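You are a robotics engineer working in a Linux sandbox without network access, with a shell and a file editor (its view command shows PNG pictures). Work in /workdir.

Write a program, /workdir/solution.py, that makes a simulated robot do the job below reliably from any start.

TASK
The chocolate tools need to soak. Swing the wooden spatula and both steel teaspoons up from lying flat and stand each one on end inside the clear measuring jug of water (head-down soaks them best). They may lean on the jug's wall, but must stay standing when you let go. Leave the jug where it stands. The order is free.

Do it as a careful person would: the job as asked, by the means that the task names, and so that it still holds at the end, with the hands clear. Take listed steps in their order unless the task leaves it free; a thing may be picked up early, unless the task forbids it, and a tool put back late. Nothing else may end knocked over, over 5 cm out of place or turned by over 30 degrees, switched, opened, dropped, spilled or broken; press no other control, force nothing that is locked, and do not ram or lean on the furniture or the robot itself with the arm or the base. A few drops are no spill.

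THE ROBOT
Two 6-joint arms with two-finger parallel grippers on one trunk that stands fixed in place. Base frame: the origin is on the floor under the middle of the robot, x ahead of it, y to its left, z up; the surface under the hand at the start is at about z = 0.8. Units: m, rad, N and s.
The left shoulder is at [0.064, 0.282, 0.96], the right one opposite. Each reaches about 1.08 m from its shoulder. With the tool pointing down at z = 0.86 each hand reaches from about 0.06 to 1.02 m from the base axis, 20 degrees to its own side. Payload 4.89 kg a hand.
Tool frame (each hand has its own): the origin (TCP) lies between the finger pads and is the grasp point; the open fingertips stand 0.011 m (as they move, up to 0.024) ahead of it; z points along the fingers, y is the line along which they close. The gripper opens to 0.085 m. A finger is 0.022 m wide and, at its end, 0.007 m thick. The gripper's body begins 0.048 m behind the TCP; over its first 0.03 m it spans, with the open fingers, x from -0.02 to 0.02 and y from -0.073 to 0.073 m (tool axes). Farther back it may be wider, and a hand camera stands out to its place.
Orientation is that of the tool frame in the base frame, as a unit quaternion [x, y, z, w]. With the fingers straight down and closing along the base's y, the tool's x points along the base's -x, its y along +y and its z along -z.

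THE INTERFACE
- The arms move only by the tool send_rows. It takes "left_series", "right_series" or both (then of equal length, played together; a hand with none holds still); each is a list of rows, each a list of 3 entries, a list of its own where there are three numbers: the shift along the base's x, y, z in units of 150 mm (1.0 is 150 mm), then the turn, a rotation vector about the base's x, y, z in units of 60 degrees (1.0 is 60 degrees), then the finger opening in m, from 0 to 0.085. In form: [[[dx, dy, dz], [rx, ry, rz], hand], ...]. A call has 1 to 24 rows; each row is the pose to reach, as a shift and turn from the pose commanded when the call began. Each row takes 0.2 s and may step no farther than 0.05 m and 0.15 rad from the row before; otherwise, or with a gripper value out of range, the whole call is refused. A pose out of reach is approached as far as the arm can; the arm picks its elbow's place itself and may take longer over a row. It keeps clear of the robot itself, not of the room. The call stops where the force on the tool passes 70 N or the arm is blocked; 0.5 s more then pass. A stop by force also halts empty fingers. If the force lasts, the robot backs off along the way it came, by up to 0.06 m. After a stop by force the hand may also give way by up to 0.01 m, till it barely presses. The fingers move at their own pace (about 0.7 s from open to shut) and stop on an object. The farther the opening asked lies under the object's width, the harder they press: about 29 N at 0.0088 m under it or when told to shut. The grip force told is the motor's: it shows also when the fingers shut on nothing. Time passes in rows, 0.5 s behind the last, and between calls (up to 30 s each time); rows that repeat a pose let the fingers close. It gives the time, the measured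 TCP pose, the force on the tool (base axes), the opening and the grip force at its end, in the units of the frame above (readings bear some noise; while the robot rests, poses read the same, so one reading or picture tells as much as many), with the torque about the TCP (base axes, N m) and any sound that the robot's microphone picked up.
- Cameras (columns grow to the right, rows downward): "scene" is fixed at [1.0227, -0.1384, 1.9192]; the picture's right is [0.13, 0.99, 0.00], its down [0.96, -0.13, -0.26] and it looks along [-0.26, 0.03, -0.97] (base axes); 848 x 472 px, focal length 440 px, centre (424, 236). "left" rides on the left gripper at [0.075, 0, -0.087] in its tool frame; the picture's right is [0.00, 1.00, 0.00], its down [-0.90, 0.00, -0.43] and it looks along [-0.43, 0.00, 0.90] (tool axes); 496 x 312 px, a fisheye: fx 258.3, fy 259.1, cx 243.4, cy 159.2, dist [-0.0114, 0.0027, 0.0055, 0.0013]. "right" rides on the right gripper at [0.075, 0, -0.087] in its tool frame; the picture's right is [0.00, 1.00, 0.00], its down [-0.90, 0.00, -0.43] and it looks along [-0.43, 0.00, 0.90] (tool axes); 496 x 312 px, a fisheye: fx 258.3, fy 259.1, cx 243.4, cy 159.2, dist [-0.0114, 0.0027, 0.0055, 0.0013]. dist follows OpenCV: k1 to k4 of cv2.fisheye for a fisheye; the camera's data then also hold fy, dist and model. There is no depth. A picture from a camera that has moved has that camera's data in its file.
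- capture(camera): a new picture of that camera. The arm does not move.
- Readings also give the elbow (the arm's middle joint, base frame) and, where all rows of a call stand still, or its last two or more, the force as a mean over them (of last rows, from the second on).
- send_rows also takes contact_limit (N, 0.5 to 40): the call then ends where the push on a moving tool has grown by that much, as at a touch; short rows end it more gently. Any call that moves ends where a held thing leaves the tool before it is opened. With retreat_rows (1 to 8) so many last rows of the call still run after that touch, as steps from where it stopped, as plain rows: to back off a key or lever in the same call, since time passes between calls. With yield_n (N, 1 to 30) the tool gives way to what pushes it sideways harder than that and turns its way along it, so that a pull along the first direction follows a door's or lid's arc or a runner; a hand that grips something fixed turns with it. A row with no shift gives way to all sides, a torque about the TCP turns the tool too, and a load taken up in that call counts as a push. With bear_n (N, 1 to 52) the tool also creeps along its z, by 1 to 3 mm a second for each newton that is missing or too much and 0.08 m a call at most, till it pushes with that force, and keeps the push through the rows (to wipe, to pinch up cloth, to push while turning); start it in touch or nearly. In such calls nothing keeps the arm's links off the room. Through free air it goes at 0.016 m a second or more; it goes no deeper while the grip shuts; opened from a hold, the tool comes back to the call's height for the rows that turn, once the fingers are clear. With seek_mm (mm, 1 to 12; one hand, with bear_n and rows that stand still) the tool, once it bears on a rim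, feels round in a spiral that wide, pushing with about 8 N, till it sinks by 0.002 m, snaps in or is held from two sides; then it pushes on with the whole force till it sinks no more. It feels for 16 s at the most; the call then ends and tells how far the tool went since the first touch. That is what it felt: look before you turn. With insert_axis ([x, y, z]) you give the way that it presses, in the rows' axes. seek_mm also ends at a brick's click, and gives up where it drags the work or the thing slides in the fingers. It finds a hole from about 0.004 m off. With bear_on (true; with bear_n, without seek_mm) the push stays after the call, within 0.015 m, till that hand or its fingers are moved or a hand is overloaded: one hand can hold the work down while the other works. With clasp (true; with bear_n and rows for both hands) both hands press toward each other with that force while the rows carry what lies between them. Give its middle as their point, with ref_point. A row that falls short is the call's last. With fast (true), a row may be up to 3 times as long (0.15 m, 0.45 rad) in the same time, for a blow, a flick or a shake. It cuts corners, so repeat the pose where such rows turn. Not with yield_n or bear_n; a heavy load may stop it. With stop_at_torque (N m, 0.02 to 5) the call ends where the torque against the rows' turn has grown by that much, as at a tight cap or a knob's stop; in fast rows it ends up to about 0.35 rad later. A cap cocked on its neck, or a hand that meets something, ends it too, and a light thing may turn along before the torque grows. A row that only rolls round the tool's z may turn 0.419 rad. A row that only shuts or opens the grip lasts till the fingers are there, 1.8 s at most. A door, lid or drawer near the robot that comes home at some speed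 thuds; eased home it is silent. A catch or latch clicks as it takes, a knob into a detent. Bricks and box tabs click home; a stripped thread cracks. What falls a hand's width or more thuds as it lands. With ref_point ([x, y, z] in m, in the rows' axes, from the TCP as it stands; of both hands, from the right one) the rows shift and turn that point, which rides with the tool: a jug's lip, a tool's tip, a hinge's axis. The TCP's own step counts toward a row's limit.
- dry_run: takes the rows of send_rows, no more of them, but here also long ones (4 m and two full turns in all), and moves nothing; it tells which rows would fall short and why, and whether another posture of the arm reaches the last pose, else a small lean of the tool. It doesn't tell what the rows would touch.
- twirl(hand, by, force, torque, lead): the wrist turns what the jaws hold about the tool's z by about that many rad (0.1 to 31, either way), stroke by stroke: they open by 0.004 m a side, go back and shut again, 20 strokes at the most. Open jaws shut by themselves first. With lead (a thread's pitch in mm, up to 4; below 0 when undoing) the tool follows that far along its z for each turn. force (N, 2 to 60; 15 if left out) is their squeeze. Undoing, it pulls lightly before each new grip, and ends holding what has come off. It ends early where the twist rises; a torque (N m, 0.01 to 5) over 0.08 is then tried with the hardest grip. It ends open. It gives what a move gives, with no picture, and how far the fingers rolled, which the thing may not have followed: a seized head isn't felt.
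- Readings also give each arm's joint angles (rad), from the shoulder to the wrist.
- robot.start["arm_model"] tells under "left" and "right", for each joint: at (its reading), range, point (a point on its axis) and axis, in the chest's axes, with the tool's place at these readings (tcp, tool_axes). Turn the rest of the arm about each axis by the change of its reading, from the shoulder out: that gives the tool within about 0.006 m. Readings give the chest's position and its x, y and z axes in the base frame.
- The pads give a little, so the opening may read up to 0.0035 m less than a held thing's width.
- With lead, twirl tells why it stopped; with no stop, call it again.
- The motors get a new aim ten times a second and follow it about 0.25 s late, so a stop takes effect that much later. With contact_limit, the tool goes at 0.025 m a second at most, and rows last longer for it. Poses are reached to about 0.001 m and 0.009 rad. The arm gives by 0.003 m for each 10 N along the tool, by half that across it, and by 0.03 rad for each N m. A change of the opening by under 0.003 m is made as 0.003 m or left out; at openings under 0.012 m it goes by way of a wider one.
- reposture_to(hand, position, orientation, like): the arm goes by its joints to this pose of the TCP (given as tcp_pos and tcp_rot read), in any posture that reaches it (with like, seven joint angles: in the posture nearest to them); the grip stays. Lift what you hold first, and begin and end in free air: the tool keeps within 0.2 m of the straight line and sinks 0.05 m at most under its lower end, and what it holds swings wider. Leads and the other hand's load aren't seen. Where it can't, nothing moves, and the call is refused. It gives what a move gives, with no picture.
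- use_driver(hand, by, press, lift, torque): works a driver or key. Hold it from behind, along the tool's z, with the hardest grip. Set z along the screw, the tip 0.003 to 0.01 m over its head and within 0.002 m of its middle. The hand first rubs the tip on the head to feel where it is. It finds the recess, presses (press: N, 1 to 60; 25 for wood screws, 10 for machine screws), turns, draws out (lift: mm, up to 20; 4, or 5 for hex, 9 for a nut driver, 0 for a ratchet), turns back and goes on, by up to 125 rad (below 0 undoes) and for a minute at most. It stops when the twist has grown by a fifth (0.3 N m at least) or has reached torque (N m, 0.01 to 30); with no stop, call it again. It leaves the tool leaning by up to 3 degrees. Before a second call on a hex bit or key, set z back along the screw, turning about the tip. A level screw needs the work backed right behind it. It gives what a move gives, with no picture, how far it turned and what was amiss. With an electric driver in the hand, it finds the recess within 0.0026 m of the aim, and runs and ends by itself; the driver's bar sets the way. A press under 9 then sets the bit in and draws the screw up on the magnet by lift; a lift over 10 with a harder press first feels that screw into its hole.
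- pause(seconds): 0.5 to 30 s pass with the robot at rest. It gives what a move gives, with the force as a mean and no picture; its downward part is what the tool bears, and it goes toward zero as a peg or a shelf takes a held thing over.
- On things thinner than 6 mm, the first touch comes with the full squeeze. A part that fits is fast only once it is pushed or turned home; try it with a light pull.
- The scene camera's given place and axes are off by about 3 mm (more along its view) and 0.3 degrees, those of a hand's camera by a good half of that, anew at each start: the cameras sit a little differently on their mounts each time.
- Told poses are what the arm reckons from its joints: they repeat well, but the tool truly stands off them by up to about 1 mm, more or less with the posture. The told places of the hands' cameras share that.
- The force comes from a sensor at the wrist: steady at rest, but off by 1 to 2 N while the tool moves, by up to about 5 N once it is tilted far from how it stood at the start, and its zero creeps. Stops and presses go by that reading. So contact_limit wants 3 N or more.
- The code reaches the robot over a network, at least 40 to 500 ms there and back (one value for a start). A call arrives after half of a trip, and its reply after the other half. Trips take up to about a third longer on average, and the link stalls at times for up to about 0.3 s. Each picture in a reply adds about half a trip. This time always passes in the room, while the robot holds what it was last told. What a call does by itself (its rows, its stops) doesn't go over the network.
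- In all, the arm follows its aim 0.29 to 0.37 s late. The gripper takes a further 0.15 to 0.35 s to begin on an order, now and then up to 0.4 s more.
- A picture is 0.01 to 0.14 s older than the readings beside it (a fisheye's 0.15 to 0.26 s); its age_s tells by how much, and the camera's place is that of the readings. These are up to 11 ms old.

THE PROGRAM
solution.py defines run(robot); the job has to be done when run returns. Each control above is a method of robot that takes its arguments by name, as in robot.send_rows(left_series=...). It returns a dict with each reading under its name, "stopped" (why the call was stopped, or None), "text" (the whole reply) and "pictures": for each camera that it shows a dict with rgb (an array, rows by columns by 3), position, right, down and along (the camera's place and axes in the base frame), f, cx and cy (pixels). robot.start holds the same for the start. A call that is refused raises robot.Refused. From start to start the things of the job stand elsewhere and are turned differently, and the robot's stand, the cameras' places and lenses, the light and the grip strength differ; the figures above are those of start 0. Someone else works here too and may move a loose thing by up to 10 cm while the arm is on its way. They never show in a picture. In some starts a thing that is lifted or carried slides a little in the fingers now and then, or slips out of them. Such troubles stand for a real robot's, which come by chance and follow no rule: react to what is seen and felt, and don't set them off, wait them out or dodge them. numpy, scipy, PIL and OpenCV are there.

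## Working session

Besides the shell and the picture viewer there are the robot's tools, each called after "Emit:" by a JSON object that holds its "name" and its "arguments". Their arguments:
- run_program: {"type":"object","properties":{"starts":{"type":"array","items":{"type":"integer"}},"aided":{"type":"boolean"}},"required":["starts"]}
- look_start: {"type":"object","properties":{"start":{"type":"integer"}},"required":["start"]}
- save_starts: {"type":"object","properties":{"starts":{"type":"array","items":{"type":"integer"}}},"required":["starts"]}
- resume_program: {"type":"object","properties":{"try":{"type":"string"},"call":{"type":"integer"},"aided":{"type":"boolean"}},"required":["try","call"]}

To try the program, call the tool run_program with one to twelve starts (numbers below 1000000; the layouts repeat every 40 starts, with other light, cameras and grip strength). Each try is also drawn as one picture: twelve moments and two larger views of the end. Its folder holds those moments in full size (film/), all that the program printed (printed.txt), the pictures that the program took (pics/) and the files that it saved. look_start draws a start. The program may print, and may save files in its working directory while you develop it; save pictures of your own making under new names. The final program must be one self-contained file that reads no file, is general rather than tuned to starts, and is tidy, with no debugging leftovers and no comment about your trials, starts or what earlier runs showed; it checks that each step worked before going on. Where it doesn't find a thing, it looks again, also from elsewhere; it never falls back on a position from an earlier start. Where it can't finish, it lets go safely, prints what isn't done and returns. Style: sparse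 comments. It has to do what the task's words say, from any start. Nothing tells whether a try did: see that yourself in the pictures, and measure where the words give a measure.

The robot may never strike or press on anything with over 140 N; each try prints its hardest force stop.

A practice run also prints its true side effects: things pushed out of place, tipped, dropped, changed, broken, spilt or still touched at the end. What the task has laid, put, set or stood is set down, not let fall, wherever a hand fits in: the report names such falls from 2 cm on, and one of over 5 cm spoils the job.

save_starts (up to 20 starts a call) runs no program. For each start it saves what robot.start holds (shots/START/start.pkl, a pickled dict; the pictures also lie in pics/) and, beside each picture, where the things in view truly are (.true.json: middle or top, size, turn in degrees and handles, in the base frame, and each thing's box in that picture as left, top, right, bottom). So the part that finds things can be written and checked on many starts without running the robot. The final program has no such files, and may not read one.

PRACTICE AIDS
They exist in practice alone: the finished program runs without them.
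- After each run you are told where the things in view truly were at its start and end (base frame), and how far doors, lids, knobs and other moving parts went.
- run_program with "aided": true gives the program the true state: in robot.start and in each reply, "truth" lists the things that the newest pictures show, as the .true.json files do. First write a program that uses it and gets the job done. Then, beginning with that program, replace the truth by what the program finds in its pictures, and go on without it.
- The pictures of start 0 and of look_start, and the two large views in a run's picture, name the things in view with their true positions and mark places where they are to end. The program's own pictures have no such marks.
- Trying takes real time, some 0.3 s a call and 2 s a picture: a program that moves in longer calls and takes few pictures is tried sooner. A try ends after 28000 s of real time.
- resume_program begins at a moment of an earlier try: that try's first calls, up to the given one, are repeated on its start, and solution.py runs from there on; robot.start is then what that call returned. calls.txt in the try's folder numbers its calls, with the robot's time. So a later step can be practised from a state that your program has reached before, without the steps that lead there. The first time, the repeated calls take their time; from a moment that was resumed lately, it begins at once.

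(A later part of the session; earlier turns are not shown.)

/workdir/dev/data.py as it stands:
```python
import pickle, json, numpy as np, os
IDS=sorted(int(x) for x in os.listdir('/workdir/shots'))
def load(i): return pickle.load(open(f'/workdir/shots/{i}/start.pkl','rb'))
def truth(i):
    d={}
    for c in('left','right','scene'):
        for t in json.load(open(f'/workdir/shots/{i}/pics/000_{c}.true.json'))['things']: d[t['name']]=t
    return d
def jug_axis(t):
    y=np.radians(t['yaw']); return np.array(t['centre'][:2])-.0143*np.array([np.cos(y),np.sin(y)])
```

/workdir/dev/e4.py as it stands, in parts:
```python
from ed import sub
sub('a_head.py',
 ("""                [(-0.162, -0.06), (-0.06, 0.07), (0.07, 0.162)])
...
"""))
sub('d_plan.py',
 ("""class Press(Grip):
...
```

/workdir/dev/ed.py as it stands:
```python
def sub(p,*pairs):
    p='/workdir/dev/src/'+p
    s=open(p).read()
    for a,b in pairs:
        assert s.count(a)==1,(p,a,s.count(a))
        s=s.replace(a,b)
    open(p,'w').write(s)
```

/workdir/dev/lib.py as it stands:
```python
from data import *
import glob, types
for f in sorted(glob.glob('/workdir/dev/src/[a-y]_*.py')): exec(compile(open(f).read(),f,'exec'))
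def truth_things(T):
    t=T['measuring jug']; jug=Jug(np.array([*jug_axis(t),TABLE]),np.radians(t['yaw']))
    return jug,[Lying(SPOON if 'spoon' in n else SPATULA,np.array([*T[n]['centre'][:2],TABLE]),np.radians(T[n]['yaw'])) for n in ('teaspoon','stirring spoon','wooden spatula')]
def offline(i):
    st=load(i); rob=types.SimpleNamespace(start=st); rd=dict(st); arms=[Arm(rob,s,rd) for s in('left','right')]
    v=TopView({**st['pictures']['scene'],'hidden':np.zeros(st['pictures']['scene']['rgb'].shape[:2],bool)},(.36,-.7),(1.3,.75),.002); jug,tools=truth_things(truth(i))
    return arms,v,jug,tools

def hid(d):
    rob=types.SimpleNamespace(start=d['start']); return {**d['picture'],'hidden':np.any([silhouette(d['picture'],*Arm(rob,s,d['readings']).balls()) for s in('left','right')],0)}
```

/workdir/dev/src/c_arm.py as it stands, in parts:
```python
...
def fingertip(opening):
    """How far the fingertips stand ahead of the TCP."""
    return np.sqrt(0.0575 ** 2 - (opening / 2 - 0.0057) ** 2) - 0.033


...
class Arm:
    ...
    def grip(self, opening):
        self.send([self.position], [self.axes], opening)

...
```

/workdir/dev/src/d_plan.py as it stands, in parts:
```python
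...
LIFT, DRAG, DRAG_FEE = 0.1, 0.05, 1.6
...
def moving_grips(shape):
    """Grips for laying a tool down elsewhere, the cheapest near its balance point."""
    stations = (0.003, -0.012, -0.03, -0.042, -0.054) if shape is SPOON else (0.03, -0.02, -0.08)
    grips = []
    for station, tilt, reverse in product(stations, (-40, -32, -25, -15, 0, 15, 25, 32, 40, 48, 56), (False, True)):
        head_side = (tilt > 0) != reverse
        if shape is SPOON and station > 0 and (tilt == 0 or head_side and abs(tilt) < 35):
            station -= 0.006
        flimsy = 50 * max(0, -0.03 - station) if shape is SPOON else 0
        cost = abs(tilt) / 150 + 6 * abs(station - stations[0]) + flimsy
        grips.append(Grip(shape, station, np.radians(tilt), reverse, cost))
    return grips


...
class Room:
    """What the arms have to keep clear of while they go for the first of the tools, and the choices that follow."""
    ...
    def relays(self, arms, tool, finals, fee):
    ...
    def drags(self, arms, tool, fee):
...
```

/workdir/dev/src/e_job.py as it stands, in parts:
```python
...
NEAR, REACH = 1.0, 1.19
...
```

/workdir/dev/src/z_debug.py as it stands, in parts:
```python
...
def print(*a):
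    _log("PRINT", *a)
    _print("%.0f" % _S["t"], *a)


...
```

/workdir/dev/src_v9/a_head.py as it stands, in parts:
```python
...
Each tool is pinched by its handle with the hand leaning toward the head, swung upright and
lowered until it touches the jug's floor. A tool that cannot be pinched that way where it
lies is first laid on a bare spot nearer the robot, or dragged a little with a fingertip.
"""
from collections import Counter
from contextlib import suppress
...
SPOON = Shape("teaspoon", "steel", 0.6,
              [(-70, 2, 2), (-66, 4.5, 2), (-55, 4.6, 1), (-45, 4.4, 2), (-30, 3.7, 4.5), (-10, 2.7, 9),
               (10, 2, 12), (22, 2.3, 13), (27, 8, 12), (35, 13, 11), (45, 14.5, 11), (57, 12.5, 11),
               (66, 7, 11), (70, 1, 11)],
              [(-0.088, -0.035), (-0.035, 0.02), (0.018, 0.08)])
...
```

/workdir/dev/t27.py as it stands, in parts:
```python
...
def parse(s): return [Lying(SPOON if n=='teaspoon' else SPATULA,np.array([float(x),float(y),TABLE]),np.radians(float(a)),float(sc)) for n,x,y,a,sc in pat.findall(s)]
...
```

Emit:
{"name": "run_program", "arguments": {"starts": [81,3,12,43,240,2,10,17,14,8], "aided": true}}

```text
start 81: the program ran to its end; ended at 388 s after 230 calls; force stops 0; side effects: none; picture: runs/032_start81/film.png
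truly, at the start (base frame, m): stirring spoon middle [1.082, 0.175, 0.807], turned -124.0 degrees; measuring jug middle [0.775, 0.019, 0.872], turned -139.0 degrees; teaspoon middle [0.942, -0.148, 0.807], turned 146.0 degrees; wooden spatula middle [0.746, 0.299, 0.806], turned -23.0 degrees
truly, at the end (base frame, m): stirring spoon middle [0.772, -0.004, 0.872], turned 67.0 degrees; measuring jug middle [0.775, 0.019, 0.872], turned -139.0 degrees; teaspoon middle [0.821, 0.028, 0.872], turned -180.0 degrees; wooden spatula middle [0.759, 0.072, 0.951], turned -57.0 degrees
388 The spatula and both teaspoons stand in the jug.

start 3: the program ran to its end; ended at 462 s after 283 calls; force stops 0; side effects: none; picture: runs/032_start3/film.png
truly, at the start (base frame, m): stirring spoon middle [0.85, 0.317, 0.807], turned -54.0 degrees; measuring jug middle [0.746, -0.274, 0.872], turned 82.0 degrees; teaspoon middle [1.05, -0.157, 0.807], turned -33.0 degrees; wooden spatula middle [0.622, 0.422, 0.806], turned -86.0 degrees
truly, at the end (base frame, m): stirring spoon middle [0.779, -0.291, 0.872], turned 169.0 degrees; measuring jug middle [0.746, -0.274, 0.872], turned 82.0 degrees; teaspoon middle [0.728, -0.259, 0.871], turned -71.0 degrees; wooden spatula middle [0.714, -0.332, 0.951], turned 60.0 degrees
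truly, parts that move: ink pad lid turns from 0 (shut) to 178 (open) degrees: 178 at the start, 178 to 178 on the way, 178 at the end
167 Trying again: missed the teaspoon
215 Trying again: missed the teaspoon
462 The spatula and both teaspoons stand in the jug.

start 12: the program ran to its end; ended at 381 s after 207 calls; force stops 0; side effects: none; picture: runs/032_start12/film.png
truly, at the start (base frame, m): stirring spoon middle [1.056, 0.214, 0.807], turned 3.0 degrees; measuring jug middle [0.669, -0.052, 0.872], turned 25.0 degrees; teaspoon middle [1.001, -0.117, 0.807], turned -51.0 degrees; wooden spatula middle [0.664, 0.284, 0.806], turned -25.0 degrees
truly, at the end (base frame, m): stirring spoon middle [0.651, -0.094, 0.872], turned 82.0 degrees; measuring jug middle [0.669, -0.052, 0.872], turned 25.0 degrees; teaspoon middle [0.69, -0.049, 0.872], turned -153.0 degrees; wooden spatula middle [0.616, -0.026, 0.951], turned -42.0 degrees
380 The spatula and both teaspoons stand in the jug.

start 43: the program ran to its end; ended at 662 s after 377 calls; force stops 0; side effects: none; picture: runs/032_start43/film.png
truly, at the start (base frame, m): stirring spoon middle [0.85, 0.317, 0.807], turned -54.0 degrees; measuring jug middle [0.746, -0.274, 0.872], turned 82.0 degrees; teaspoon middle [1.05, -0.157, 0.807], turned -33.0 degrees; wooden spatula middle [0.622, 0.422, 0.806], turned -86.0 degrees
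truly, at the end (base frame, m): stirring spoon middle [0.779, -0.29, 0.872], turned 165.0 degrees; measuring jug middle [0.746, -0.274, 0.872], turned 82.0 degrees; teaspoon middle [0.724, -0.259, 0.872], turned -55.0 degrees; wooden spatula middle [0.709, -0.326, 0.95], turned 48.0 degrees
truly, parts that move: ink pad lid turns from 0 (shut) to 178 (open) degrees: 178 at the start, 178 to 178 on the way, 178 at the end
49 Trying again: missed the teaspoon
104 Trying again: the right hand did not arrive (stopped in row 3 (right hand): the held thing left the tool; the commanded pose is now the measured one)
210 Trying again: the teaspoon has rolled in the fingers
426 Trying again: the teaspoon has rolled in the fingers
661 The spatula and both teaspoons stand in the jug.

start 240: the program ran to its end; ended at 558 s after 348 calls; force stops 0; side effects: none; picture: runs/032_start240/film.png
truly, at the start (base frame, m): stirring spoon middle [1.002, 0.149, 0.807], turned -149.0 degrees; measuring jug middle [0.713, -0.133, 0.872], turned 130.0 degrees; teaspoon middle [1.075, -0.215, 0.807], turned 5.0 degrees; wooden spatula middle [0.738, 0.145, 0.806], turned -145.0 degrees
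truly, at the end (base frame, m): stirring spoon middle [0.719, -0.178, 0.872], turned 69.0 degrees; measuring jug middle [0.713, -0.133, 0.872], turned 130.0 degrees; teaspoon middle [0.756, -0.139, 0.872], turned -171.0 degrees; wooden spatula middle [0.685, -0.109, 0.951], turned -36.0 degrees
42 Trying again: missed the teaspoon
124 Trying again: the right hand did not arrive (stopped in row 3 (right hand): the held thing left the tool; the commanded pose is now the measured one)
164 Trying again: the right hand did not arrive (stopped in row 3 (right hand): the held thing left the tool; the commanded pose is now the measured one)
201 Trying again: the right hand did not arrive (stopped in row 3 (right hand): the held thing left the tool; the commanded pose is now the measured one)
367 Trying again: the teaspoon has rolled in the fingers
425 Trying again: the left hand did not arrive (stopped in row 3 (left hand): the held thing left the tool; the commanded pose is now the measured one)
558 The spatula and both teaspoons stand in the jug.

start 2: the program ran to its end; ended at 497 s after 291 calls; force stops 0; side effects: none; picture: runs/032_start2/film.png
truly, at the start (base frame, m): stirring spoon middle [0.971, 0.15, 0.807], turned -63.0 degrees; measuring jug middle [0.692, -0.068, 0.872], turned 45.0 degrees; teaspoon middle [1.016, -0.16, 0.807], turned -73.0 degrees; wooden spatula middle [0.749, 0.212, 0.806], turned 27.0 degrees
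truly, at the end (base frame, m): stirring spoon middle [0.672, -0.114, 0.872], turned 75.0 degrees; measuring jug middle [0.692, -0.068, 0.872], turned 45.0 degrees; teaspoon middle [0.716, -0.066, 0.872], turned -159.0 degrees; wooden spatula middle [0.642, -0.049, 0.944], turned -40.0 degrees
truly, parts that move: ink pad lid turns from 0 (shut) to 178 (open) degrees: 178 at the start, 178 to 178 on the way, 178 at the end
54 Trying again: lost the teaspoon
220 Trying again: the left hand did not arrive (stopped in row 3 (left hand): the held thing left the tool; the commanded pose is now the measured one)
302 Trying again: the teaspoon has rolled in the fingers
349 Trying again: the left hand did not arrive (stopped in row 3 (left hand): the held thing left the tool; the commanded pose is now the measured one)
497 The spatula and both teaspoons stand in the jug.

start 10: the program ran to its end; ended at 316 s after 203 calls; force stops 0; side effects: none; picture: runs/032_start10/film.png
truly, at the start (base frame, m): stirring spoon middle [1.024, 0.247, 0.807], turned -19.0 degrees; measuring jug middle [0.826, -0.117, 0.872], turned 79.0 degrees; teaspoon middle [1.042, -0.11, 0.807], turned -58.0 degrees; wooden spatula middle [0.759, 0.153, 0.806], turned 22.0 degrees
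truly, at the end (base frame, m): stirring spoon middle [0.85, -0.154, 0.872], turned 140.0 degrees; measuring jug middle [0.826, -0.117, 0.872], turned 79.0 degrees; teaspoon middle [0.829, -0.096, 0.872], turned -104.0 degrees; wooden spatula middle [0.776, -0.15, 0.951], turned 21.0 degrees
316 The spatula and both teaspoons stand in the jug.

start 17: the program ran to its end; ended at 380 s after 248 calls; force stops 0; side effects: none; picture: runs/032_start17/film.png
truly, at the start (base frame, m): stirring spoon middle [1.032, 0.199, 0.807], turned 3.0 degrees; measuring jug middle [0.729, -0.281, 0.872], turned 88.0 degrees; teaspoon middle [0.96, -0.191, 0.807], turned -95.0 degrees; wooden spatula middle [0.741, 0.293, 0.806], turned -171.0 degrees
truly, at the end (base frame, m): stirring spoon middle [0.707, -0.265, 0.872], turned -35.0 degrees; measuring jug middle [0.729, -0.281, 0.872], turned 88.0 degrees; teaspoon middle [0.764, -0.299, 0.872], turned 179.0 degrees; wooden spatula middle [0.693, -0.333, 0.95], turned 47.0 degrees
263 Trying again: missed the spatula
380 The spatula and both teaspoons stand in the jug.

start 14: the program ran to its end; ended at 314 s after 192 calls; force stops 0; side effects: none; picture: runs/032_start14/film.png
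truly, at the start (base frame, m): stirring spoon middle [0.902, 0.08, 0.807], turned -151.0 degrees; measuring jug middle [0.671, -0.223, 0.872], turned 177.0 degrees; teaspoon middle [0.858, -0.19, 0.807], turned 31.0 degrees; wooden spatula middle [0.647, 0.333, 0.806], turned -144.0 degrees
truly, at the end (base frame, m): stirring spoon middle [0.714, -0.248, 0.872], turned 132.0 degrees; measuring jug middle [0.671, -0.223, 0.872], turned 177.0 degrees; teaspoon middle [0.656, -0.246, 0.872], turned 33.0 degrees; wooden spatula middle [0.684, -0.173, 0.951], turned -83.0 degrees
314 The spatula and both teaspoons stand in the jug.

start 8: the program ran to its end; ended at 502 s after 312 calls; force stops 0; side effects: none; picture: runs/032_start8/film.png
truly, at the start (base frame, m): stirring spoon middle [1.059, 0.123, 0.807], turned 32.0 degrees; measuring jug middle [0.717, -0.144, 0.872], turned -18.0 degrees; teaspoon middle [1.055, -0.235, 0.807], turned 170.0 degrees; wooden spatula middle [0.812, 0.171, 0.806], turned -109.0 degrees
truly, at the end (base frame, m): stirring spoon middle [0.69, -0.174, 0.872], turned 75.0 degrees; measuring jug middle [0.717, -0.144, 0.872], turned -18.0 degrees; teaspoon middle [0.739, -0.134, 0.872], turned -175.0 degrees; wooden spatula middle [0.678, -0.094, 0.95], turned -59.0 degrees
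108 Trying again: the teaspoon has rolled in the fingers
214 Trying again: the right hand did not arrive (stopped in row 3 (right hand): the held thing left the tool; the commanded pose is now the measured one)
347 Trying again: the teaspoon has rolled in the fingers
502 The spatula and both teaspoons stand in the jug.
```

```bash
cd /workdir/dev; cat > t49.py <<'E'
import glob,re,sys,collections
by=collections.defaultdict(list)
for d in sorted(glob.glob('/workdir/runs/%s*'%sys.argv[1])):
    for l in open(d+'/log.txt'):
        if 'NEAR?' in l: print(d,l)
        m=re.search(r'(\S+) NEAR (\S*) hand (\S+) links (\S+)',l)
        if m: by[m.group(2)].append((min(float(m.group(3)),float(m.group(4))),m.group(3),m.group(4),d[18:],m.group(1)))
for k,v in sorted(by.items()):
    v.sort(); print(k,len(v),' '.join('h%s/l%s(%s@%s)'%x[1:] for x in v[:4]))
E
python t49.py 032; for s in 3 43 240 17 2; do echo == $s; grep -n "PLAN\|PRINT\|SPOT\|pinch\|pick_up . 1 .* gap 0.00" ../runs/032_start$s/log.txt | cut -c1-170 | grep -B4 "missed\|lost"; done
```

```text
clear_hands/withdraw 2 h114/l19(start3@166.9) h110/l21(start43@49.0)
clear_hands/withdraw/rise 3 h11/l28(start43@426.1) h13/l34(start8@346.8) h114/l19(start3@168.7)
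put_in/let_go 90 h-7/l-33(start10@309.0) h-10/l-19(start8@493.3) h-17/l-5(start2@488.2) h-14/l-8(start3@454.3)
put_in/lower 64 h-1/l103(start10@302.2) h-1/l11(start2@161.3) h-1/l126(start8@478.9) h-1/l132(start10@295.3)
take/pick_up 37 h117/l5(start3@153.8) h113/l7(start43@35.9) h160/l7(start3@255.2) h159/l11(start3@261.7)
== 3
43:  88.5   rows take/pick_up r 1 [0.7032, 0.24, 0.8224] gap 0.0081 F [1.8, -0.5, 2.4]  
76: 127.0 PLAN [Grip(right u-0.042 tilt-25 rev1 skew40 c2.61), teaspoon(0.728 -0.040 y0 s1.00)] 5.6s
77: 127.0 PLAN [Grip(right u-0.042 tilt-25 rev1 skew40 c2.61), teaspoon(0.728 -0.040 y0 s1.00)] 3.5s
81: 147.3 SPOT_AGAIN teaspoon(1.049 -0.158 y-33 s0.69) 2.4s
99: 166.9 PRINT Trying again: missed the teaspoon
110: 176.8 PLAN [Grip(right u-0.042 tilt25 rev0 skew20 c1.97), teaspoon(0.728 -0.480 y20 s1.00)] 4.8s
111: 176.8 PLAN [Grip(right u-0.042 tilt25 rev0 skew20 c1.97), teaspoon(0.728 -0.480 y20 s1.00)] 10.5s
116: 199.9 SPOT_AGAIN teaspoon(1.059 -0.125 y4 s0.72) 2.7s
128: 215.2 PRINT Trying again: missed the teaspoon
== 43
10:   9.2 PLAN [Grip(right u-0.042 tilt-25 rev1 skew40 c2.58), teaspoon(0.730 -0.040 y0 s1.00)] 7.9s
11:   9.2 PLAN [Grip(right u-0.042 tilt-25 rev1 skew40 c2.58), teaspoon(0.730 -0.040 y0 s1.00)] 3.7s
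15:  28.1 SPOT_AGAIN teaspoon(1.049 -0.155 y-33 s0.74) 4.9s
33:  49.0 PRINT Trying again: missed the teaspoon
== 240
10:   8.7 PLAN [Grip(left u0.003 tilt-32 rev0 skew-10 c0.38), teaspoon(0.730 0.280 y240 s1.00)] 8.9s
15:  28.4 SPOT_AGAIN teaspoon(1.001 0.148 y-150 s0.71) 4.4s
22:  42.2 PRINT Trying again: missed the teaspoon
== 17
99: 177.5 SPOT_AGAIN teaspoon(0.737 0.159 y58 s0.65) 6.7s
105: 190.7   rows take/pick_up r 1 [0.7117, 0.1201, 0.822] gap 0.0084 F [1.4, -0.5, -2.5]  
139: 237.3 PLAN [Grip(left u0.030 tilt0 rev0 skew0 c0.00), spatula(0.732 0.080 y60 s1.00)] 1.9s
144: 249.0 SPOT_AGAIN spatula(0.741 0.294 y-171 s0.73) 2.0s
152: 263.4 PRINT Trying again: missed the spatula
== 2
10:   9.6 PLAN [Grip(right u-0.012 tilt48 rev1 skew-40 c1.13), teaspoon(0.738 -0.360 y240 s1.00)] 2.9s
11:   9.6 PLAN [Grip(right u-0.012 tilt48 rev1 skew-40 c1.13), teaspoon(0.738 -0.360 y240 s1.00)] 2.9s
15:  30.1 SPOT_AGAIN teaspoon(1.019 -0.162 y-72 s0.67) 2.6s
25:  51.2   rows take/pick_up r 1 [1.0115, -0.1605, 0.8242] gap 0.0031 F [1.7, -0.1, 0.7]  
28:  54.5 PRINT Trying again: lost the teaspoon
```

```bash
cd /workdir/dev; sed -n 12,27p ../runs/032_start240/log.txt | cut -c1-250; echo; sed -n 141,158p ../runs/032_start17/log.txt | cut -c1-250; echo; sed -n 78,102p ../runs/032_start3/log.txt | grep -v NEAR | cut -c1-250
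```

```text
  27.3   rows take/hover_over/go l 19 [0.9502, 0.126, 0.9268] gap 0.0851 F [-1.1, 2.1, -0.5]  
  28.4 PIC 3 left take/hover_over L[1.002, 0.149, 0.807] y-149 t0 z[0.8, 0.814] J[0.713, -0.133, 0.872] y130 t0 z[0.8, 0.945] R[1.075, -0.215, 0.807] y5 t0 z[0.8, 0.814] W[0.738, 0.145, 0.806] y-145 t0 z[0.8, 0.811]
  28.4 FIND_TOOLS [teaspoon(1.001 0.148 y-150 s0.71), teaspoon(1.168 0.315 y-130 s0.39), teaspoon(1.186 0.286 y-167 s0.37), teaspoon(0.826 0.173 y61 s0.36)] 4.4s
  28.4 SPOT_AGAIN teaspoon(1.001 0.148 y-150 s0.71) 4.4s
  33.5   rows take/pick_up l 1 [0.9501, 0.1259, 0.9269] gap 0.0297 F [-1.0, 1.7, -0.4]  
  34.9   rows take/pick_up l 3 [0.9948, 0.1448, 0.8766] gap 0.0297 F [-0.1, 2.5, -0.4]  
  35.8   rows take/pick_up l 1 [0.9956, 0.1459, 0.8508] gap 0.0297 F [0.0, 2.1, -0.3]  
  39.8   rows take/pick_up l 17 [0.9945, 0.146, 0.8261] gap 0.0297 F [-0.4, 2.0, 1.4] TOUCH 
  40.7   rows take/pick_up l 1 [0.9945, 0.146, 0.8262] gap 0.0297 F [-0.4, 1.4, 0.5]  
  42.2   rows take/pick_up l 1 [0.9944, 0.1458, 0.8264] gap 0.0 F [0.6, 1.3, 0.3]  
  42.2 PRINT Trying again: missed the teaspoon
  43.5   rows clear_hands/withdraw l 1 [0.9944, 0.1458, 0.8266] gap 0.0161 F [0.4, 1.1, 0.4]  
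  45.5   rows clear_hands/withdraw/rise l 6 [0.9947, 0.1459, 0.9117] gap 0.0161 F [-0.4, 2.0, -0.6]  
  50.2   rows clear_hands/withdraw/park l 20 [0.483, 0.5986, 1.1798] gap 0.0161 F [-0.2, -0.4, 0.1]  
  51.3 PIC 4 scene survey L[0.933, 0.194, 0.807] y-153 t18 z[0.796, 0.819] J[0.713, -0.133, 0.872] y130 t0 z[0.8, 0.945] R[1.075, -0.215, 0.807] y5 t0 z[0.8, 0.814] W[0.738, 0.145, 0.806] y-145 t0 z[0.8, 0.811]
  51.3 FIND_JUG jug(0.718 -0.147 y129 s0.66) 0.1s

 247.8   rows take/hover_over/go l 1 [0.7135, 0.2943, 0.9642] gap 0.0853 F [-0.6, 0.6, -0.1]  
 249.0 PIC 15 left take/hover_over L[0.708, -0.265, 0.872] y-40 t80 z[0.801, 0.943] J[0.729, -0.281, 0.872] y88 t0 z[0.8, 0.945] R[0.764, -0.299, 0.872] y-180 t79 z[0.801, 0.943] W[0.741, 0.293, 0.806] y-171 t0 z[0.8, 0.811]
 249.0 FIND_TOOLS [spatula(0.741 0.294 y-171 s0.73), spatula(0.507 0.252 y11 s0.39), spatula(0.541 0.199 y41 s0.38), spatula(0.515 0.229 y22 s0.38)] 2.0s
 249.0 SPOT_AGAIN spatula(0.741 0.294 y-171 s0.73) 2.0s
 252.7   rows take/pick_up l 1 [0.7135, 0.2942, 0.9641] gap 0.0443 F [-0.6, 0.7, 0.0]  
 254.1   rows take/pick_up l 3 [0.7107, 0.2893, 0.8751] gap 0.0443 F [-0.4, 0.2, 0.0]  
 255.1   rows take/pick_up l 1 [0.7113, 0.2885, 0.8467] gap 0.0443 F [0.1, -0.3, 0.3]  
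 258.9   rows take/pick_up l 17 [0.7113, 0.2889, 0.8216] gap 0.0443 F [0.0, -0.4, 0.8] TOUCH 
 259.9   rows take/pick_up l 1 [0.7113, 0.2889, 0.8216] gap 0.0443 F [0.5, -0.3, 0.5]  
 261.4   rows take/pick_up l 1 [0.7112, 0.289, 0.8231] gap 0.0363 F [0.3, -0.4, 0.4]  
 263.4   rows take/pick_up l 1 [0.7112, 0.2891, 0.8239] gap 0.0 F [-0.1, 0.5, 2.7]  
 263.4 PRINT Trying again: missed the spatula
 264.7   rows clear_hands/withdraw l 1 [0.7111, 0.2882, 0.8241] gap 0.016 F [-0.2, -1.2, 3.5]  
 266.8   rows clear_hands/withdraw/rise l 6 [0.7115, 0.2893, 0.9083] gap 0.016 F [0.6, 0.1, -0.1]  
 270.2   rows clear_hands/withdraw/park l 13 [0.4834, 0.5986, 1.1803] gap 0.016 F [0.2, 0.1, -0.7]  
 271.3 PIC 16 scene survey L[0.708, -0.265, 0.872] y-40 t80 z[0.801, 0.943] J[0.729, -0.281, 0.872] y88 t0 z[0.8, 0.945] R[0.764, -0.299, 0.872] y-180 t79 z[0.801, 0.943] W[0.779, 0.353, 0.806] y-173 t0 z[0.8, 0.811]
 271.3 FIND_JUG jug(0.729 -0.286 y87 s0.48) 0.1s
 271.3 FIND_TOOLS [spatula(0.780 0.359 y-172 s0.65), spatula(0.399 -0.137 y90 s0.33), spatula(1.036 0.398 y-77 s0.32), spatula(1.253 -0.219 y-77 s0.32)] 2.4s

 146.2   rows take/hover_over/go r 20 [1.0092, -0.1219, 0.9263] gap 0.0852 F [0.8, 0.2, 0.7]  
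 147.3 PIC 9 right take/hover_over L[0.779, -0.291, 0.872] y169 t78 z[0.802, 0.942] J[0.746, -0.274, 0.872] y82 t0 z[0.8, 0.945] R[1.05, -0.157, 0.807] y-33 t0 z[0.8, 0.814] W[0.622, 0.422, 0.806] y-86 t0 z[0.8, 0.811]
 147.3 FIND_TOOLS [teaspoon(1.049 -0.158 y-33 s0.69), teaspoon(0.902 -0.002 y-33 s0.33), teaspoon(1.156 0.008 y-135 s0.31), teaspoon(1.159 0.038 y-166 s0.27)] 2.4s
 147.3 SPOT_AGAIN teaspoon(1.049 -0.158 y-33 s0.69) 2.4s
 151.2   rows take/pick_up r 1 [1.0095, -0.122, 0.9269] gap 0.0612 F [0.8, 0.0, 0.7]  
 152.4   rows take/pick_up r 2 [1.0129, -0.1353, 0.8772] gap 0.0612 F [0.4, 0.8, 0.7]  
 153.8   rows take/pick_up r 2 [1.0156, -0.1346, 0.8458] gap 0.0612 F [0.6, 0.9, 1.0]  
 157.8   rows take/pick_up r 17 [1.0157, -0.1355, 0.8212] gap 0.0612 F [0.7, 0.4, 1.9] TOUCH 
 158.8   rows take/pick_up r 1 [1.0157, -0.1355, 0.8212] gap 0.0612 F [0.7, 0.4, 1.4]  
 160.4   rows take/pick_up r 1 [1.0152, -0.1355, 0.8233] gap 0.0531 F [0.8, 0.7, 0.3]  
 162.1   rows take/pick_up r 1 [1.0145, -0.1357, 0.8241] gap 0.0453 F [0.8, 0.6, 0.6]  
 163.8   rows take/pick_up r 1 [1.0144, -0.1358, 0.8254] gap 0.0372 F [0.3, 0.6, 0.4]  
 165.2   rows take/pick_up r 1 [1.0134, -0.1358, 0.8264] gap 0.0291 F [0.6, 1.0, 0.2]  
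 166.9   rows take/pick_up r 1 [1.0134, -0.1357, 0.8291] gap 0.0 F [0.3, 0.5, 4.7]  
 166.9 PRINT Trying again: missed the teaspoon
 168.7   rows clear_hands/withdraw r 1 [1.0133, -0.1356, 0.8293] gap 0.0159 F [0.3, 0.7, 0.2]  
```

```bash
cd /workdir/dev; export OMP_NUM_THREADS=1 OPENBLAS_NUM_THREADS=1; cat > t50.py <<'E'
from lib import *
for i,k in ((3,0),(12,0),(2,0),(16,1),(1,1),(10,0)):
    arms,v,jug,tools=offline(i); tool=tools[k]; room=Room(v,jug,[],[tool]+[o for o in tools if o is not tool])
    finals=room.finals(arms,SPOON); fee=min(f[2] for f in finals)+.9
    r=sorted(room.relays(arms,tool,finals,.4),key=lambda o:o[0])[:2]; d=sorted(room.drags(arms,tool,fee+DRAG_FEE),key=lambda o:o[0])[:2]
    print(i,' | '.join('%.2f %s u%.3f t%.0f sk%.0f c%.2f'%(o[0],type(o[1].grip).__name__,o[1].grip.station,np.degrees(o[1].grip.tilt),np.degrees(o[1].skew),o[1].cost) for o in r+d))
E
python t50.py; python - <<'E'
import glob,re,collections
# outcome of relay picks by station and skew
st=collections.defaultdict(lambda:[0,0])
for d in sorted(glob.glob('/workdir/runs/0[123]*')):
    if int(d.split('/')[-1][:3])<16: continue
    try: L=open(d+'/log.txt').read().split('\n')
    except: continue
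    last=None
    for i,l in enumerate(L):
        m=re.search(r'PLAN \[Grip\(\w+ u(\S+) tilt(\S+) rev. skew(\S+) c\S+\), teaspoon',l)
        if ' PLAN ' in l: last=m
        if last and ('lay_down/set_down' in l and 'withdraw' not in l): st[(round(float(last.group(1)),2),abs(int(last.group(3)))>=30)][0]+=1; last=None
        if last and 'PRINT' in l and ('missed' in l or 'lost' in l or 'left the tool' in l): st[(round(float(last.group(1)),2),abs(int(last.group(3)))>=30)][1]+=1; last=None
for k in sorted(st): print(k,st[k])
E
```

```text
3 3.83 Grip u-0.042 t-25 sk40 c2.64 | 3.89 Grip u-0.042 t25 sk30 c2.71 | 3.87 Hook u0.046 t56 sk84 c1.66
12 2.32 Grip u-0.003 t-32 sk30 c1.50 | 2.32 Grip u-0.003 t32 sk30 c1.50 | 2.73 Hook u0.046 t35 sk84 c0.23 | 2.80 Hook u0.046 t48 sk84 c0.32
2 2.02 Grip u-0.012 t48 sk-40 c1.13 | 2.16 Grip u0.003 t-40 sk-40 c1.35 | 2.75 Hook u0.046 t35 sk60 c0.23 | 2.82 Hook u0.046 t48 sk108 c0.32
16 2.54 Grip u0.003 t48 sk-30 c1.45 | 3.22 Hook u0.046 t35 sk144 c0.62 | 3.27 Hook u0.046 t48 sk144 c0.36
1 3.53 Grip u-0.030 t48 sk-50 c2.28 | 5.68 Grip u-0.042 t48 sk-50 c4.08 | 2.80 Hook u0.046 t48 sk84 c0.32 | 2.87 Hook u0.046 t56 sk72 c0.42
10 5.58 Grip u-0.054 t56 sk-50 c3.70 | 6.22 Grip u-0.042 t56 sk10 c4.82 | 2.92 Hook u0.046 t56 sk108 c0.53 | 2.99 Hook u0.046 t48 sk108 c0.70
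(-0.04, False) [1, 1]
(-0.04, True) [0, 6]
(-0.03, False) [5, 1]
(-0.03, True) [5, 1]
(-0.01, False) [34, 5]
(-0.01, True) [9, 2]
(0.0, False) [125, 49]
(0.0, True) [14, 3]
```

```bash
cd /workdir/dev; python - <<'E'
from ed import sub
sub('d_plan.py',('flimsy = 50 *','flimsy = 100 *'))
sub('a_head.py',('''lowered until it touches the jug's floor. A tool that cannot be pinched that way where it
lies is first laid on a bare spot nearer the robot, or dragged a little with a fingertip.
''','''lowered until it touches the jug's floor. A tool that cannot be pinched that way where it
lies is first laid on a bare spot nearer the robot, or dragged a little with a fingertip;
a teaspoon beyond the fingers' reach is drawn nearer with the spatula.
'''))
E
./build.sh; cp -r src src_v10
```

```text
1560 ../solution.py
```

Emit:
{"name": "run_program", "arguments": {"starts": [60,61,62,63,64,65,66,67,68,69], "aided": true}}

```text
start 60: the program ran to its end; ended at 311 s after 192 calls; force stops 0; side effects: none; picture: runs/033_start60/film.png
truly, at the start (base frame, m): stirring spoon middle [0.931, 0.16, 0.807], turned 175.0 degrees; measuring jug middle [0.652, 0.066, 0.872], turned 100.0 degrees; teaspoon middle [1.004, -0.151, 0.807], turned 40.0 degrees; wooden spatula middle [0.671, 0.376, 0.806], turned -50.0 degrees
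truly, at the end (base frame, m): stirring spoon middle [0.689, 0.043, 0.872], turned 169.0 degrees; measuring jug middle [0.652, 0.066, 0.872], turned 100.0 degrees; teaspoon middle [0.65, 0.087, 0.872], turned -74.0 degrees; wooden spatula middle [0.617, 0.018, 0.951], turned 42.0 degrees
310 The spatula and both teaspoons stand in the jug.

start 61: the program ran to its end; ended at 348 s after 218 calls; force stops 0; side effects: none; picture: runs/033_start61/film.png
truly, at the start (base frame, m): stirring spoon middle [1.056, 0.218, 0.807], turned -69.0 degrees; measuring jug middle [0.642, -0.155, 0.872], turned -79.0 degrees; teaspoon middle [1.005, -0.117, 0.807], turned -84.0 degrees; wooden spatula middle [0.698, 0.162, 0.806], turned -8.0 degrees
truly, at the end (base frame, m): stirring spoon middle [0.673, -0.136, 0.872], turned -167.0 degrees; measuring jug middle [0.642, -0.154, 0.872], turned -79.0 degrees; teaspoon middle [0.626, -0.174, 0.872], turned 69.0 degrees; wooden spatula middle [0.601, -0.105, 0.951], turned -37.0 degrees
348 The spatula and both teaspoons stand in the jug.

start 62: the program ran to its end; ended at 258 s after 169 calls; force stops 0; side effects: none; picture: runs/033_start62/film.png
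truly, at the start (base frame, m): stirring spoon middle [0.909, 0.168, 0.807], turned -41.0 degrees; measuring jug middle [0.646, -0.323, 0.872], turned 142.0 degrees; teaspoon middle [0.987, -0.186, 0.807], turned 3.0 degrees; wooden spatula middle [0.676, 0.376, 0.806], turned 9.0 degrees
truly, at the end (base frame, m): stirring spoon middle [0.674, -0.365, 0.872], turned 128.0 degrees; measuring jug middle [0.646, -0.323, 0.872], turned 142.0 degrees; teaspoon middle [0.68, -0.303, 0.872], turned -131.0 degrees; wooden spatula middle [0.608, -0.318, 0.951], turned -16.0 degrees
truly, parts that move: ink pad lid turns from 0 (shut) to 178 (open) degrees: 178 at the start, 178 to 178 on the way, 178 at the end
258 The spatula and both teaspoons stand in the jug.

start 63: the program ran to its end; ended at 360 s after 222 calls; force stops 0; side effects: none; picture: runs/033_start63/film.png
truly, at the start (base frame, m): stirring spoon middle [1.047, 0.197, 0.807], turned -148.0 degrees; measuring jug middle [0.698, -0.075, 0.872], turned -66.0 degrees; teaspoon middle [1.079, -0.197, 0.807], turned -166.0 degrees; wooden spatula middle [0.696, 0.284, 0.806], turned 78.0 degrees
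truly, at the end (base frame, m): stirring spoon middle [0.683, -0.095, 0.872], turned 64.0 degrees; measuring jug middle [0.698, -0.075, 0.872], turned -66.0 degrees; teaspoon middle [0.726, -0.051, 0.872], turned -161.0 degrees; wooden spatula middle [0.646, -0.038, 0.951], turned -22.0 degrees
truly, parts that move: ink pad lid turns from 0 (shut) to 178 (open) degrees: 178 at the start, 178 to 178 on the way, 178 at the end
44 Trying again: missed the teaspoon
360 The spatula and both teaspoons stand in the jug.

start 64: the program ran to its end; ended at 344 s after 235 calls; force stops 0; side effects: none; picture: runs/033_start64/film.png
truly, at the start (base frame, m): stirring spoon middle [0.92, 0.181, 0.807], turned -34.0 degrees; measuring jug middle [0.752, -0.226, 0.872], turned -90.0 degrees; teaspoon middle [0.879, -0.102, 0.807], turned -128.0 degrees; wooden spatula middle [0.629, 0.295, 0.806], turned -75.0 degrees
truly, at the end (base frame, m): stirring spoon middle [0.779, -0.233, 0.872], turned 139.0 degrees; measuring jug middle [0.752, -0.226, 0.872], turned -90.0 degrees; teaspoon middle [0.721, -0.23, 0.872], turned 32.0 degrees; wooden spatula middle [0.73, -0.163, 0.946], turned -69.0 degrees
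107 Trying again: the right hand did not arrive (stopped in row 2 (right hand): the held thing left the tool; the commanded pose is now the measured one)
278 Trying again: the left hand did not arrive (stopped in row 3 (left hand): the held thing left the tool; the commanded pose is now the measured one)
344 The spatula and both teaspoons stand in the jug.

start 65: the program ran to its end; ended at 389 s after 232 calls; force stops 0; side effects: none; picture: runs/033_start65/film.png
truly, at the start (base frame, m): stirring spoon middle [0.886, 0.273, 0.807], turned 91.0 degrees; measuring jug middle [0.735, 0.01, 0.872], turned -178.0 degrees; teaspoon middle [0.844, -0.153, 0.807], turned 95.0 degrees; wooden spatula middle [0.68, 0.191, 0.806], turned 31.0 degrees
truly, at the end (base frame, m): stirring spoon middle [0.749, -0.026, 0.872], turned 88.0 degrees; measuring jug middle [0.735, 0.01, 0.872], turned -178.0 degrees; teaspoon middle [0.777, 0.033, 0.872], turned -135.0 degrees; wooden spatula middle [0.704, 0.033, 0.95], turned -32.0 degrees
113 Trying again: missed the teaspoon
222 Trying again: the teaspoon has rolled in the fingers
389 The spatula and both teaspoons stand in the jug.

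start 66: the program ran to its end; ended at 348 s after 197 calls; force stops 0; side effects: none; picture: runs/033_start66/film.png
truly, at the start (base frame, m): stirring spoon middle [1.015, 0.107, 0.807], turned 70.0 degrees; measuring jug middle [0.635, -0.288, 0.872], turned 100.0 degrees; teaspoon middle [0.952, -0.284, 0.807], turned 174.0 degrees; wooden spatula middle [0.729, 0.275, 0.806], turned 67.0 degrees
truly, at the end (base frame, m): stirring spoon middle [0.623, -0.334, 0.872], turned 54.0 degrees; measuring jug middle [0.635, -0.288, 0.872], turned 100.0 degrees; teaspoon middle [0.672, -0.3, 0.872], turned -164.0 degrees; wooden spatula middle [0.61, -0.259, 0.951], turned -52.0 degrees
347 The spatula and both teaspoons stand in the jug.

start 67: the program ran to its end; ended at 601 s after 329 calls; force stops 0; side effects: none; picture: runs/033_start67/film.png
truly, at the start (base frame, m): stirring spoon middle [0.818, 0.217, 0.807], turned 113.0 degrees; measuring jug middle [0.765, -0.151, 0.872], turned 109.0 degrees; teaspoon middle [0.991, -0.177, 0.807], turned 100.0 degrees; wooden spatula middle [0.612, 0.399, 0.806], turned -120.0 degrees
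truly, at the end (base frame, m): stirring spoon middle [0.746, -0.141, 0.872], turned -47.0 degrees; measuring jug middle [0.765, -0.151, 0.872], turned 109.0 degrees; teaspoon middle [0.805, -0.159, 0.872], turned -161.0 degrees; wooden spatula middle [0.754, -0.214, 0.948], turned 71.0 degrees
truly, parts that move: ink pad lid turns from 0 (shut) to 178 (open) degrees: 178 at the start, 178 to 178 on the way, 178 at the end
176 Trying again: missed the teaspoon
231 Trying again: the left hand was stopped (stopped in row 5 (left hand): the held thing left the tool; the commanded pose is now the measured one)
365 Trying again: the left hand did not arrive (stopped in row 3 (left hand): the held thing left the tool; the commanded pose is now the measured one)
416 Trying again: the left hand did not arrive (stopped in row 3 (left hand): the held thing left the tool; the commanded pose is now the measured one)
468 Trying again: the right hand did not arrive (stopped in row 11 (right hand): the held thing left the tool; the commanded pose is now the measured one)
516 Trying again: the left hand did not arrive (stopped in row 4 (left hand): the held thing left the tool; the commanded pose is now the measured one)
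600 The spatula and both teaspoons stand in the jug.

start 68: the program ran to its end; ended at 422 s after 267 calls; force stops 0; side effects: none; picture: runs/033_start68/film.png
truly, at the start (base frame, m): stirring spoon middle [0.923, 0.16, 0.807], turned 113.0 degrees; measuring jug middle [0.719, -0.246, 0.872], turned 38.0 degrees; teaspoon middle [1.035, -0.136, 0.807], turned -153.0 degrees; wooden spatula middle [0.803, 0.211, 0.806], turned 87.0 degrees
truly, at the end (base frame, m): stirring spoon middle [0.742, -0.257, 0.872], turned 170.0 degrees; measuring jug middle [0.719, -0.246, 0.872], turned 38.0 degrees; teaspoon middle [0.69, -0.225, 0.872], turned -57.0 degrees; wooden spatula middle [0.688, -0.304, 0.952], turned 65.0 degrees
truly, parts that move: ink pad lid turns from 0 (shut) to 178 (open) degrees: 178 at the start, 178 to 178 on the way, 178 at the end
41 Trying again: the right hand did not arrive (stopped in row 3 (right hand): the held thing left the tool; the commanded pose is now the measured one)
357 Trying again: the right hand did not arrive (stopped in row 10 (right hand): the held thing left the tool; the commanded pose is now the measured one)
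422 The spatula and both teaspoons stand in the jug.

start 69: the program ran to its end; ended at 377 s after 234 calls; force stops 0; side effects: none; picture: runs/033_start69/film.png
truly, at the start (base frame, m): stirring spoon middle [1.088, 0.173, 0.807], turned 121.0 degrees; measuring jug middle [0.699, -0.238, 0.872], turned -62.0 degrees; teaspoon middle [1.066, -0.173, 0.807], turned -66.0 degrees; wooden spatula middle [0.801, 0.082, 0.806], turned 37.0 degrees
truly, at the end (base frame, m): stirring spoon middle [0.725, -0.234, 0.872], turned 156.0 degrees; measuring jug middle [0.699, -0.238, 0.872], turned -62.0 degrees; teaspoon middle [0.666, -0.247, 0.872], turned 48.0 degrees; wooden spatula middle [0.68, -0.171, 0.951], turned -77.0 degrees
truly, parts that move: ink pad lid turns from 0 (shut) to 178 (open) degrees: 178 at the start, 178 to 178 on the way, 178 at the end
377 The spatula and both teaspoons stand in the jug.
```

```bash
cd /workdir/dev; python t49.py 033; grep -n -B8 -A12 "was stopped" ../runs/033_start67/log.txt | cut -c1-230
```

```text
clear_hands/withdraw/rise 1 h13/l33(start65@222.2)
put_in 1 h14/l78(start68@350.4)
put_in/let_go 90 h-17/l-12(start67@589.9) h-16/l-9(start69@367.8) h-14/l-9(start65@380.5) h-11/l-10(start64@335.8)
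put_in/lower 64 h-1/l7(start64@56.8) h-1/l84(start61@328.0) h-1/l84(start66@324.8) h-1/l86(start62@237.8)
take/pick_up 2 h19/l46(start61@224.2) h21/l49(start61@222.6)
111- 217.6   rows take/pick_up l 17 [0.7381, 0.1685, 0.8237] gap 0.0296 F [-0.4, -0.2, 1.4] TOUCH 
112- 218.8   rows take/pick_up l 1 [0.7381, 0.1685, 0.8237] gap 0.0296 F [-0.5, 0.1, 0.6]  
113- 220.9   rows take/pick_up l 1 [0.7379, 0.1686, 0.8243] gap 0.0067 F [-1.1, -0.5, 1.5]  
114- 223.0   rows take/pick_up l 3 [0.7377, 0.1685, 0.8541] gap 0.0067 F [-0.7, 0.0, -1.1]  
115- 225.0   rows take/pick_up l 3 [0.7385, 0.1692, 0.9248] gap 0.0067 F [-1.0, 0.2, -0.5]  
116- 227.2   rows take/lay_down/go l 4 [0.6482, 0.1171, 0.9243] gap 0.0067 F [0.2, 0.8, -0.3]  
117- 229.3   rows take/lay_down l 3 [0.6485, 0.1172, 0.8541] gap 0.0067 F [-1.0, 0.2, 0.3]  
118- 231.3   rows take/lay_down/set_down l 18 [0.6485, 0.1171, 0.8465] gap 0.0 F [-0.7, -0.3, 0.9] stopped in row 5 (left hand): the held thing left the tool; the commanded pose is now the measured one 
119: 231.3 PRINT Trying again: the left hand was stopped (stopped in row 5 (left hand): the held thing left the tool; the commanded pose is now the measured one)
120- 233.0   rows clear_hands/withdraw l 1 [0.6484, 0.1171, 0.8466] gap 0.0159 F [-0.5, -0.1, 0.2]  
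121- 235.4   rows clear_hands/withdraw/rise l 5 [0.6482, 0.1172, 0.9094] gap 0.0159 F [-0.4, -0.2, -0.5]  
122- 240.0   rows clear_hands/withdraw/park l 16 [0.4833, 0.599, 1.1802] gap 0.0159 F [-0.5, -0.7, -0.2]  
123- 241.4 PIC 13 scene survey L[0.652, 0.114, 0.807] y76 t13 z[0.797, 0.818] J[0.765, -0.151, 0.872] y109 t0 z[0.8, 0.945] R[0.806, -0.161, 0.872] y-166 t79 z[0.802, 0.942] W[0.612, 0.399, 0.806] y-120 t0 z[0.8, 0.811]
124- 241.4 FIND_JUG jug(0.773 -0.160 y108 s0.55) 0.1s
125- 241.4 FIND_TOOLS [spatula(0.615 0.406 y-121 s0.67), spatula(0.527 -0.020 y99 s0.35), spatula(0.532 0.490 y-90 s0.33), spatula(0.523 0.373 y-97 s0.32)] 3.8s
126- 241.4 FIND_TOOLS [teaspoon(0.654 0.120 y78 s0.85), teaspoon(0.633 0.450 y-120 s0.44), teaspoon(0.528 0.470 y93 s0.41), teaspoon(0.528 0.563 y-94 s0.41)] 4.4s
127- 241.4 SURVEY teaspoon(0.654 0.120 y78 s0.85) 12.5s
128- 241.4 PLAN [Grip(right u-0.033 tilt56 rev0 skew0 c0.00), None] 0.0s
129- 256.3   rows take/hover_over/go r 20 [0.6432, 0.074, 0.9231] gap 0.0853 F [-0.7, -4.2, 0.6]  
130- 257.7 PIC 14 right take/hover_over L[0.652, 0.114, 0.807] y76 t13 z[0.797, 0.818] J[0.765, -0.151, 0.872] y109 t0 z[0.8, 0.945] R[0.806, -0.161, 0.872] y-166 t79 z[0.802, 0.942] W[0.612, 0.399, 0.806] y-120 t0 z[0.8, 0.811]
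131- 257.7 FIND_TOOLS [teaspoon(0.653 0.114 y77 s0.81), teaspoon(0.648 0.090 y80 s0.33), teaspoon(0.509 0.136 y74 s0.33), teaspoon(0.686 0.197 y-123 s0.31)] 2.4s
```

```bash
cd /workdir/dev; grep -l "nowhere\|no clear way\|Backing off" ../runs/0[23]*/printed.txt; ./build.sh final; python - <<'E'
import ast,re,collections
s=open('/workdir/solution.py').read(); t=ast.parse(s)
print([ (i+1,len(l)) for i,l in enumerate(s.split('\n')) if len(l)>120])
words=collections.Counter(re.findall(r'[A-Za-z_]\w*',s))
names=set()
for n in ast.walk(t):
    if isinstance(n,(ast.FunctionDef,ast.ClassDef)): names.add(n.name)
    if isinstance(n,ast.Name) and isinstance(n.ctx,ast.Store): names.add(n.id)
    if isinstance(n,ast.Attribute) and isinstance(n.ctx,ast.Store): names.add(n.attr)
    if isinstance(n,ast.alias): names.add(n.asname or n.name)
print([n for n in names if words[n]<2])
for f in ast.walk(t):
    if isinstance(f,ast.FunctionDef):
        st={n.id for n in ast.walk(f) if isinstance(n,ast.Name) and isinstance(n.ctx,ast.Store)}|{a.arg for a in f.args.args}
        ld={n.id for n in ast.walk(f) if isinstance(n,ast.Name) and isinstance(n.ctx,ast.Load)}
        u=st-ld-{'_','self'}
        if u: print(f.name,u)
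print([l.strip() for l in s.split('\n') if '#' in l])
E
diff src_v9/d_plan.py src/d_plan.py | grep '^>' | head -90
```

```text
../runs/023_start22/printed.txt
../runs/026_start160/printed.txt
../runs/029_start176/printed.txt
../runs/029_start240/printed.txt
../runs/031_start81/printed.txt
1416 ../solution.py
[]
['__post_init__']
clutter {'red'}
opening {'skew'}
price {'skew'}
['# ---------------------------------------------------------------- seeing', "# Unlike a tray's rim, a teaspoon's neck has wood on both sides.", '# ---------------------------------------------------------------- the arms', '# Joint ranges that keep an arm off itself and the other arm, and away from singular postures.', '# ---------------------------------------------------------------- planning', '# The spout, opposite the handle, gives a leaning tool no hold.', '# A flat blade wedges what it meets, and rides over the thin end of the handle.', '# ---------------------------------------------------------------- the job', '# Bearing on the floor hard enough to feel it keeps rolling this teaspoon: stop just short.']
> LIFT, DRAG, DRAG_FEE = 0.1, 0.05, 1.6
> ABOVE_JUG = (JUG_RIM - JUG_FLOOR + 0.03) * UP
> NOTHING = np.empty((0, 3))
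>     def hover(self, axes, up):
>         """The shift from the pinch to a place from which the hand's camera sees the tool; higher beside the jug."""
>         height = (0.1 if self.shape is SPOON else 0.14) + 0.2 * np.linalg.norm(up - UP, axis=-1, keepdims=True)
>         camera = self.position + self.axes @ CAMERA_PLACE
>         near, far = ((camera[2] + height) * np.tan(self.tilt - CAMERA_PITCH + off) for off in (-0.22, 0.22))
>         return height * up + (ahead - np.clip(ahead, near, far)) * np.cross(UP, axes[..., 1])
>     def held(self):
>         return NOTHING
> 
>         flimsy = 100 * max(0, -0.03 - station) if shape is SPOON else 0
>     def way_up(self, points):
>         """The shift by which these points rise 1 m: slanted off the jug's flared wall where they lie beside it."""
>         out = (points - self.jug.position) * [1, 1, 0] + np.maximum(0, points[..., 2:] - JUG_RIM) * 100 * UP
>         out = np.take_along_axis(out, dot(out, out).argmin(-1)[..., None, None], -2)[..., 0, :]
>         far = np.linalg.norm(out, axis=-1, keepdims=True)
>         return UP + np.interp(far, (0.04, 0.042, 0.11, 0.15), (0, 0.3, 0.3, 0)) * heading(bearing(out))
> 
>         return (2.5 * solid * np.clip(depth / 0.03, 0, 1) + 0.3 * speck * np.clip(depth / 0.02 - 2, 0, 1)).max(-1)
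> 
>     def nearness(self, arm, joints, hand, least):
>         """The cost of coming near the jug on ways that each pass through a few postures."""
>         gap = np.minimum(*self.clearance(arm, joints, hand)[:2]).min(0)
>         return np.where(gap > least, 30 * np.maximum(0, least + 0.02 - gap), np.inf)
>         """The cost of coming near the table and its clutter on such ways."""
>         position, axes, links = arm.posture(joints)
>         links = links - arm.LINK_RADIUS * UP
>         risk = np.maximum(self.risk(links, 0.035), self.risk(carried(position, axes, hand), 0.0)).max(0)
>         return np.where(over_table > 0.015, risk, np.inf)
>         """The cost of bringing the hand down onto a tool at each of these poses, and of lifting it."""
>         up = self.way_up(carried(position, level_axes(yaw), grip.shape.points))
>         way = tcp + np.array([0 * up, LIFT * up, *np.linspace(0.05 * up, grip.hover(axes, up), 4)])
>         joints = arm.solve(way, axes[None])
>         joints = joints[:, fits]
>         cost[fits] += self.crowding(arm, joints[[0, -1]], hand) + np.max([
>             self.nearness(arm, joints, hand, 0.01),
>             self.nearness(arm, joints[1:3], np.vstack([hand, grip.held()]), 0.005),
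>             self.nearness(arm, joints[-1:], hand_points(WIDE, 0.02), 0.02)], 0)
>         joints = arm.solve(np.array([position, position + stroke, position + LIFT * UP]), axes[None])
>         hand = hand_points(0.01, 0.02)
>         cost = (strain(joints).max(0) + self.crowding(arm, joints, hand) + self.nearness(arm, joints, hand, 0.015)
>                 + self.cramping(swept)
>         clear = self.jug_distance(carried(position, axes, np.vstack([hand_points(WIDE, 0.02), held]))).min(1) > 0.02
>     def route(self, arm, goal, held):
>         routes, hand = [], np.vstack([hand_points(arm.opening, 0.02), held])
>             wanted = np.minimum([[0.035], [0.035], [0.024]], at_ends - 0.002)
>             if (gaps < np.maximum(0.6 * wanted, 0.002))[:2, 1:].any():
>                 continue
>             routes.append(((gaps - wanted).min(), path))
>         if shortfall < -0.014:
```

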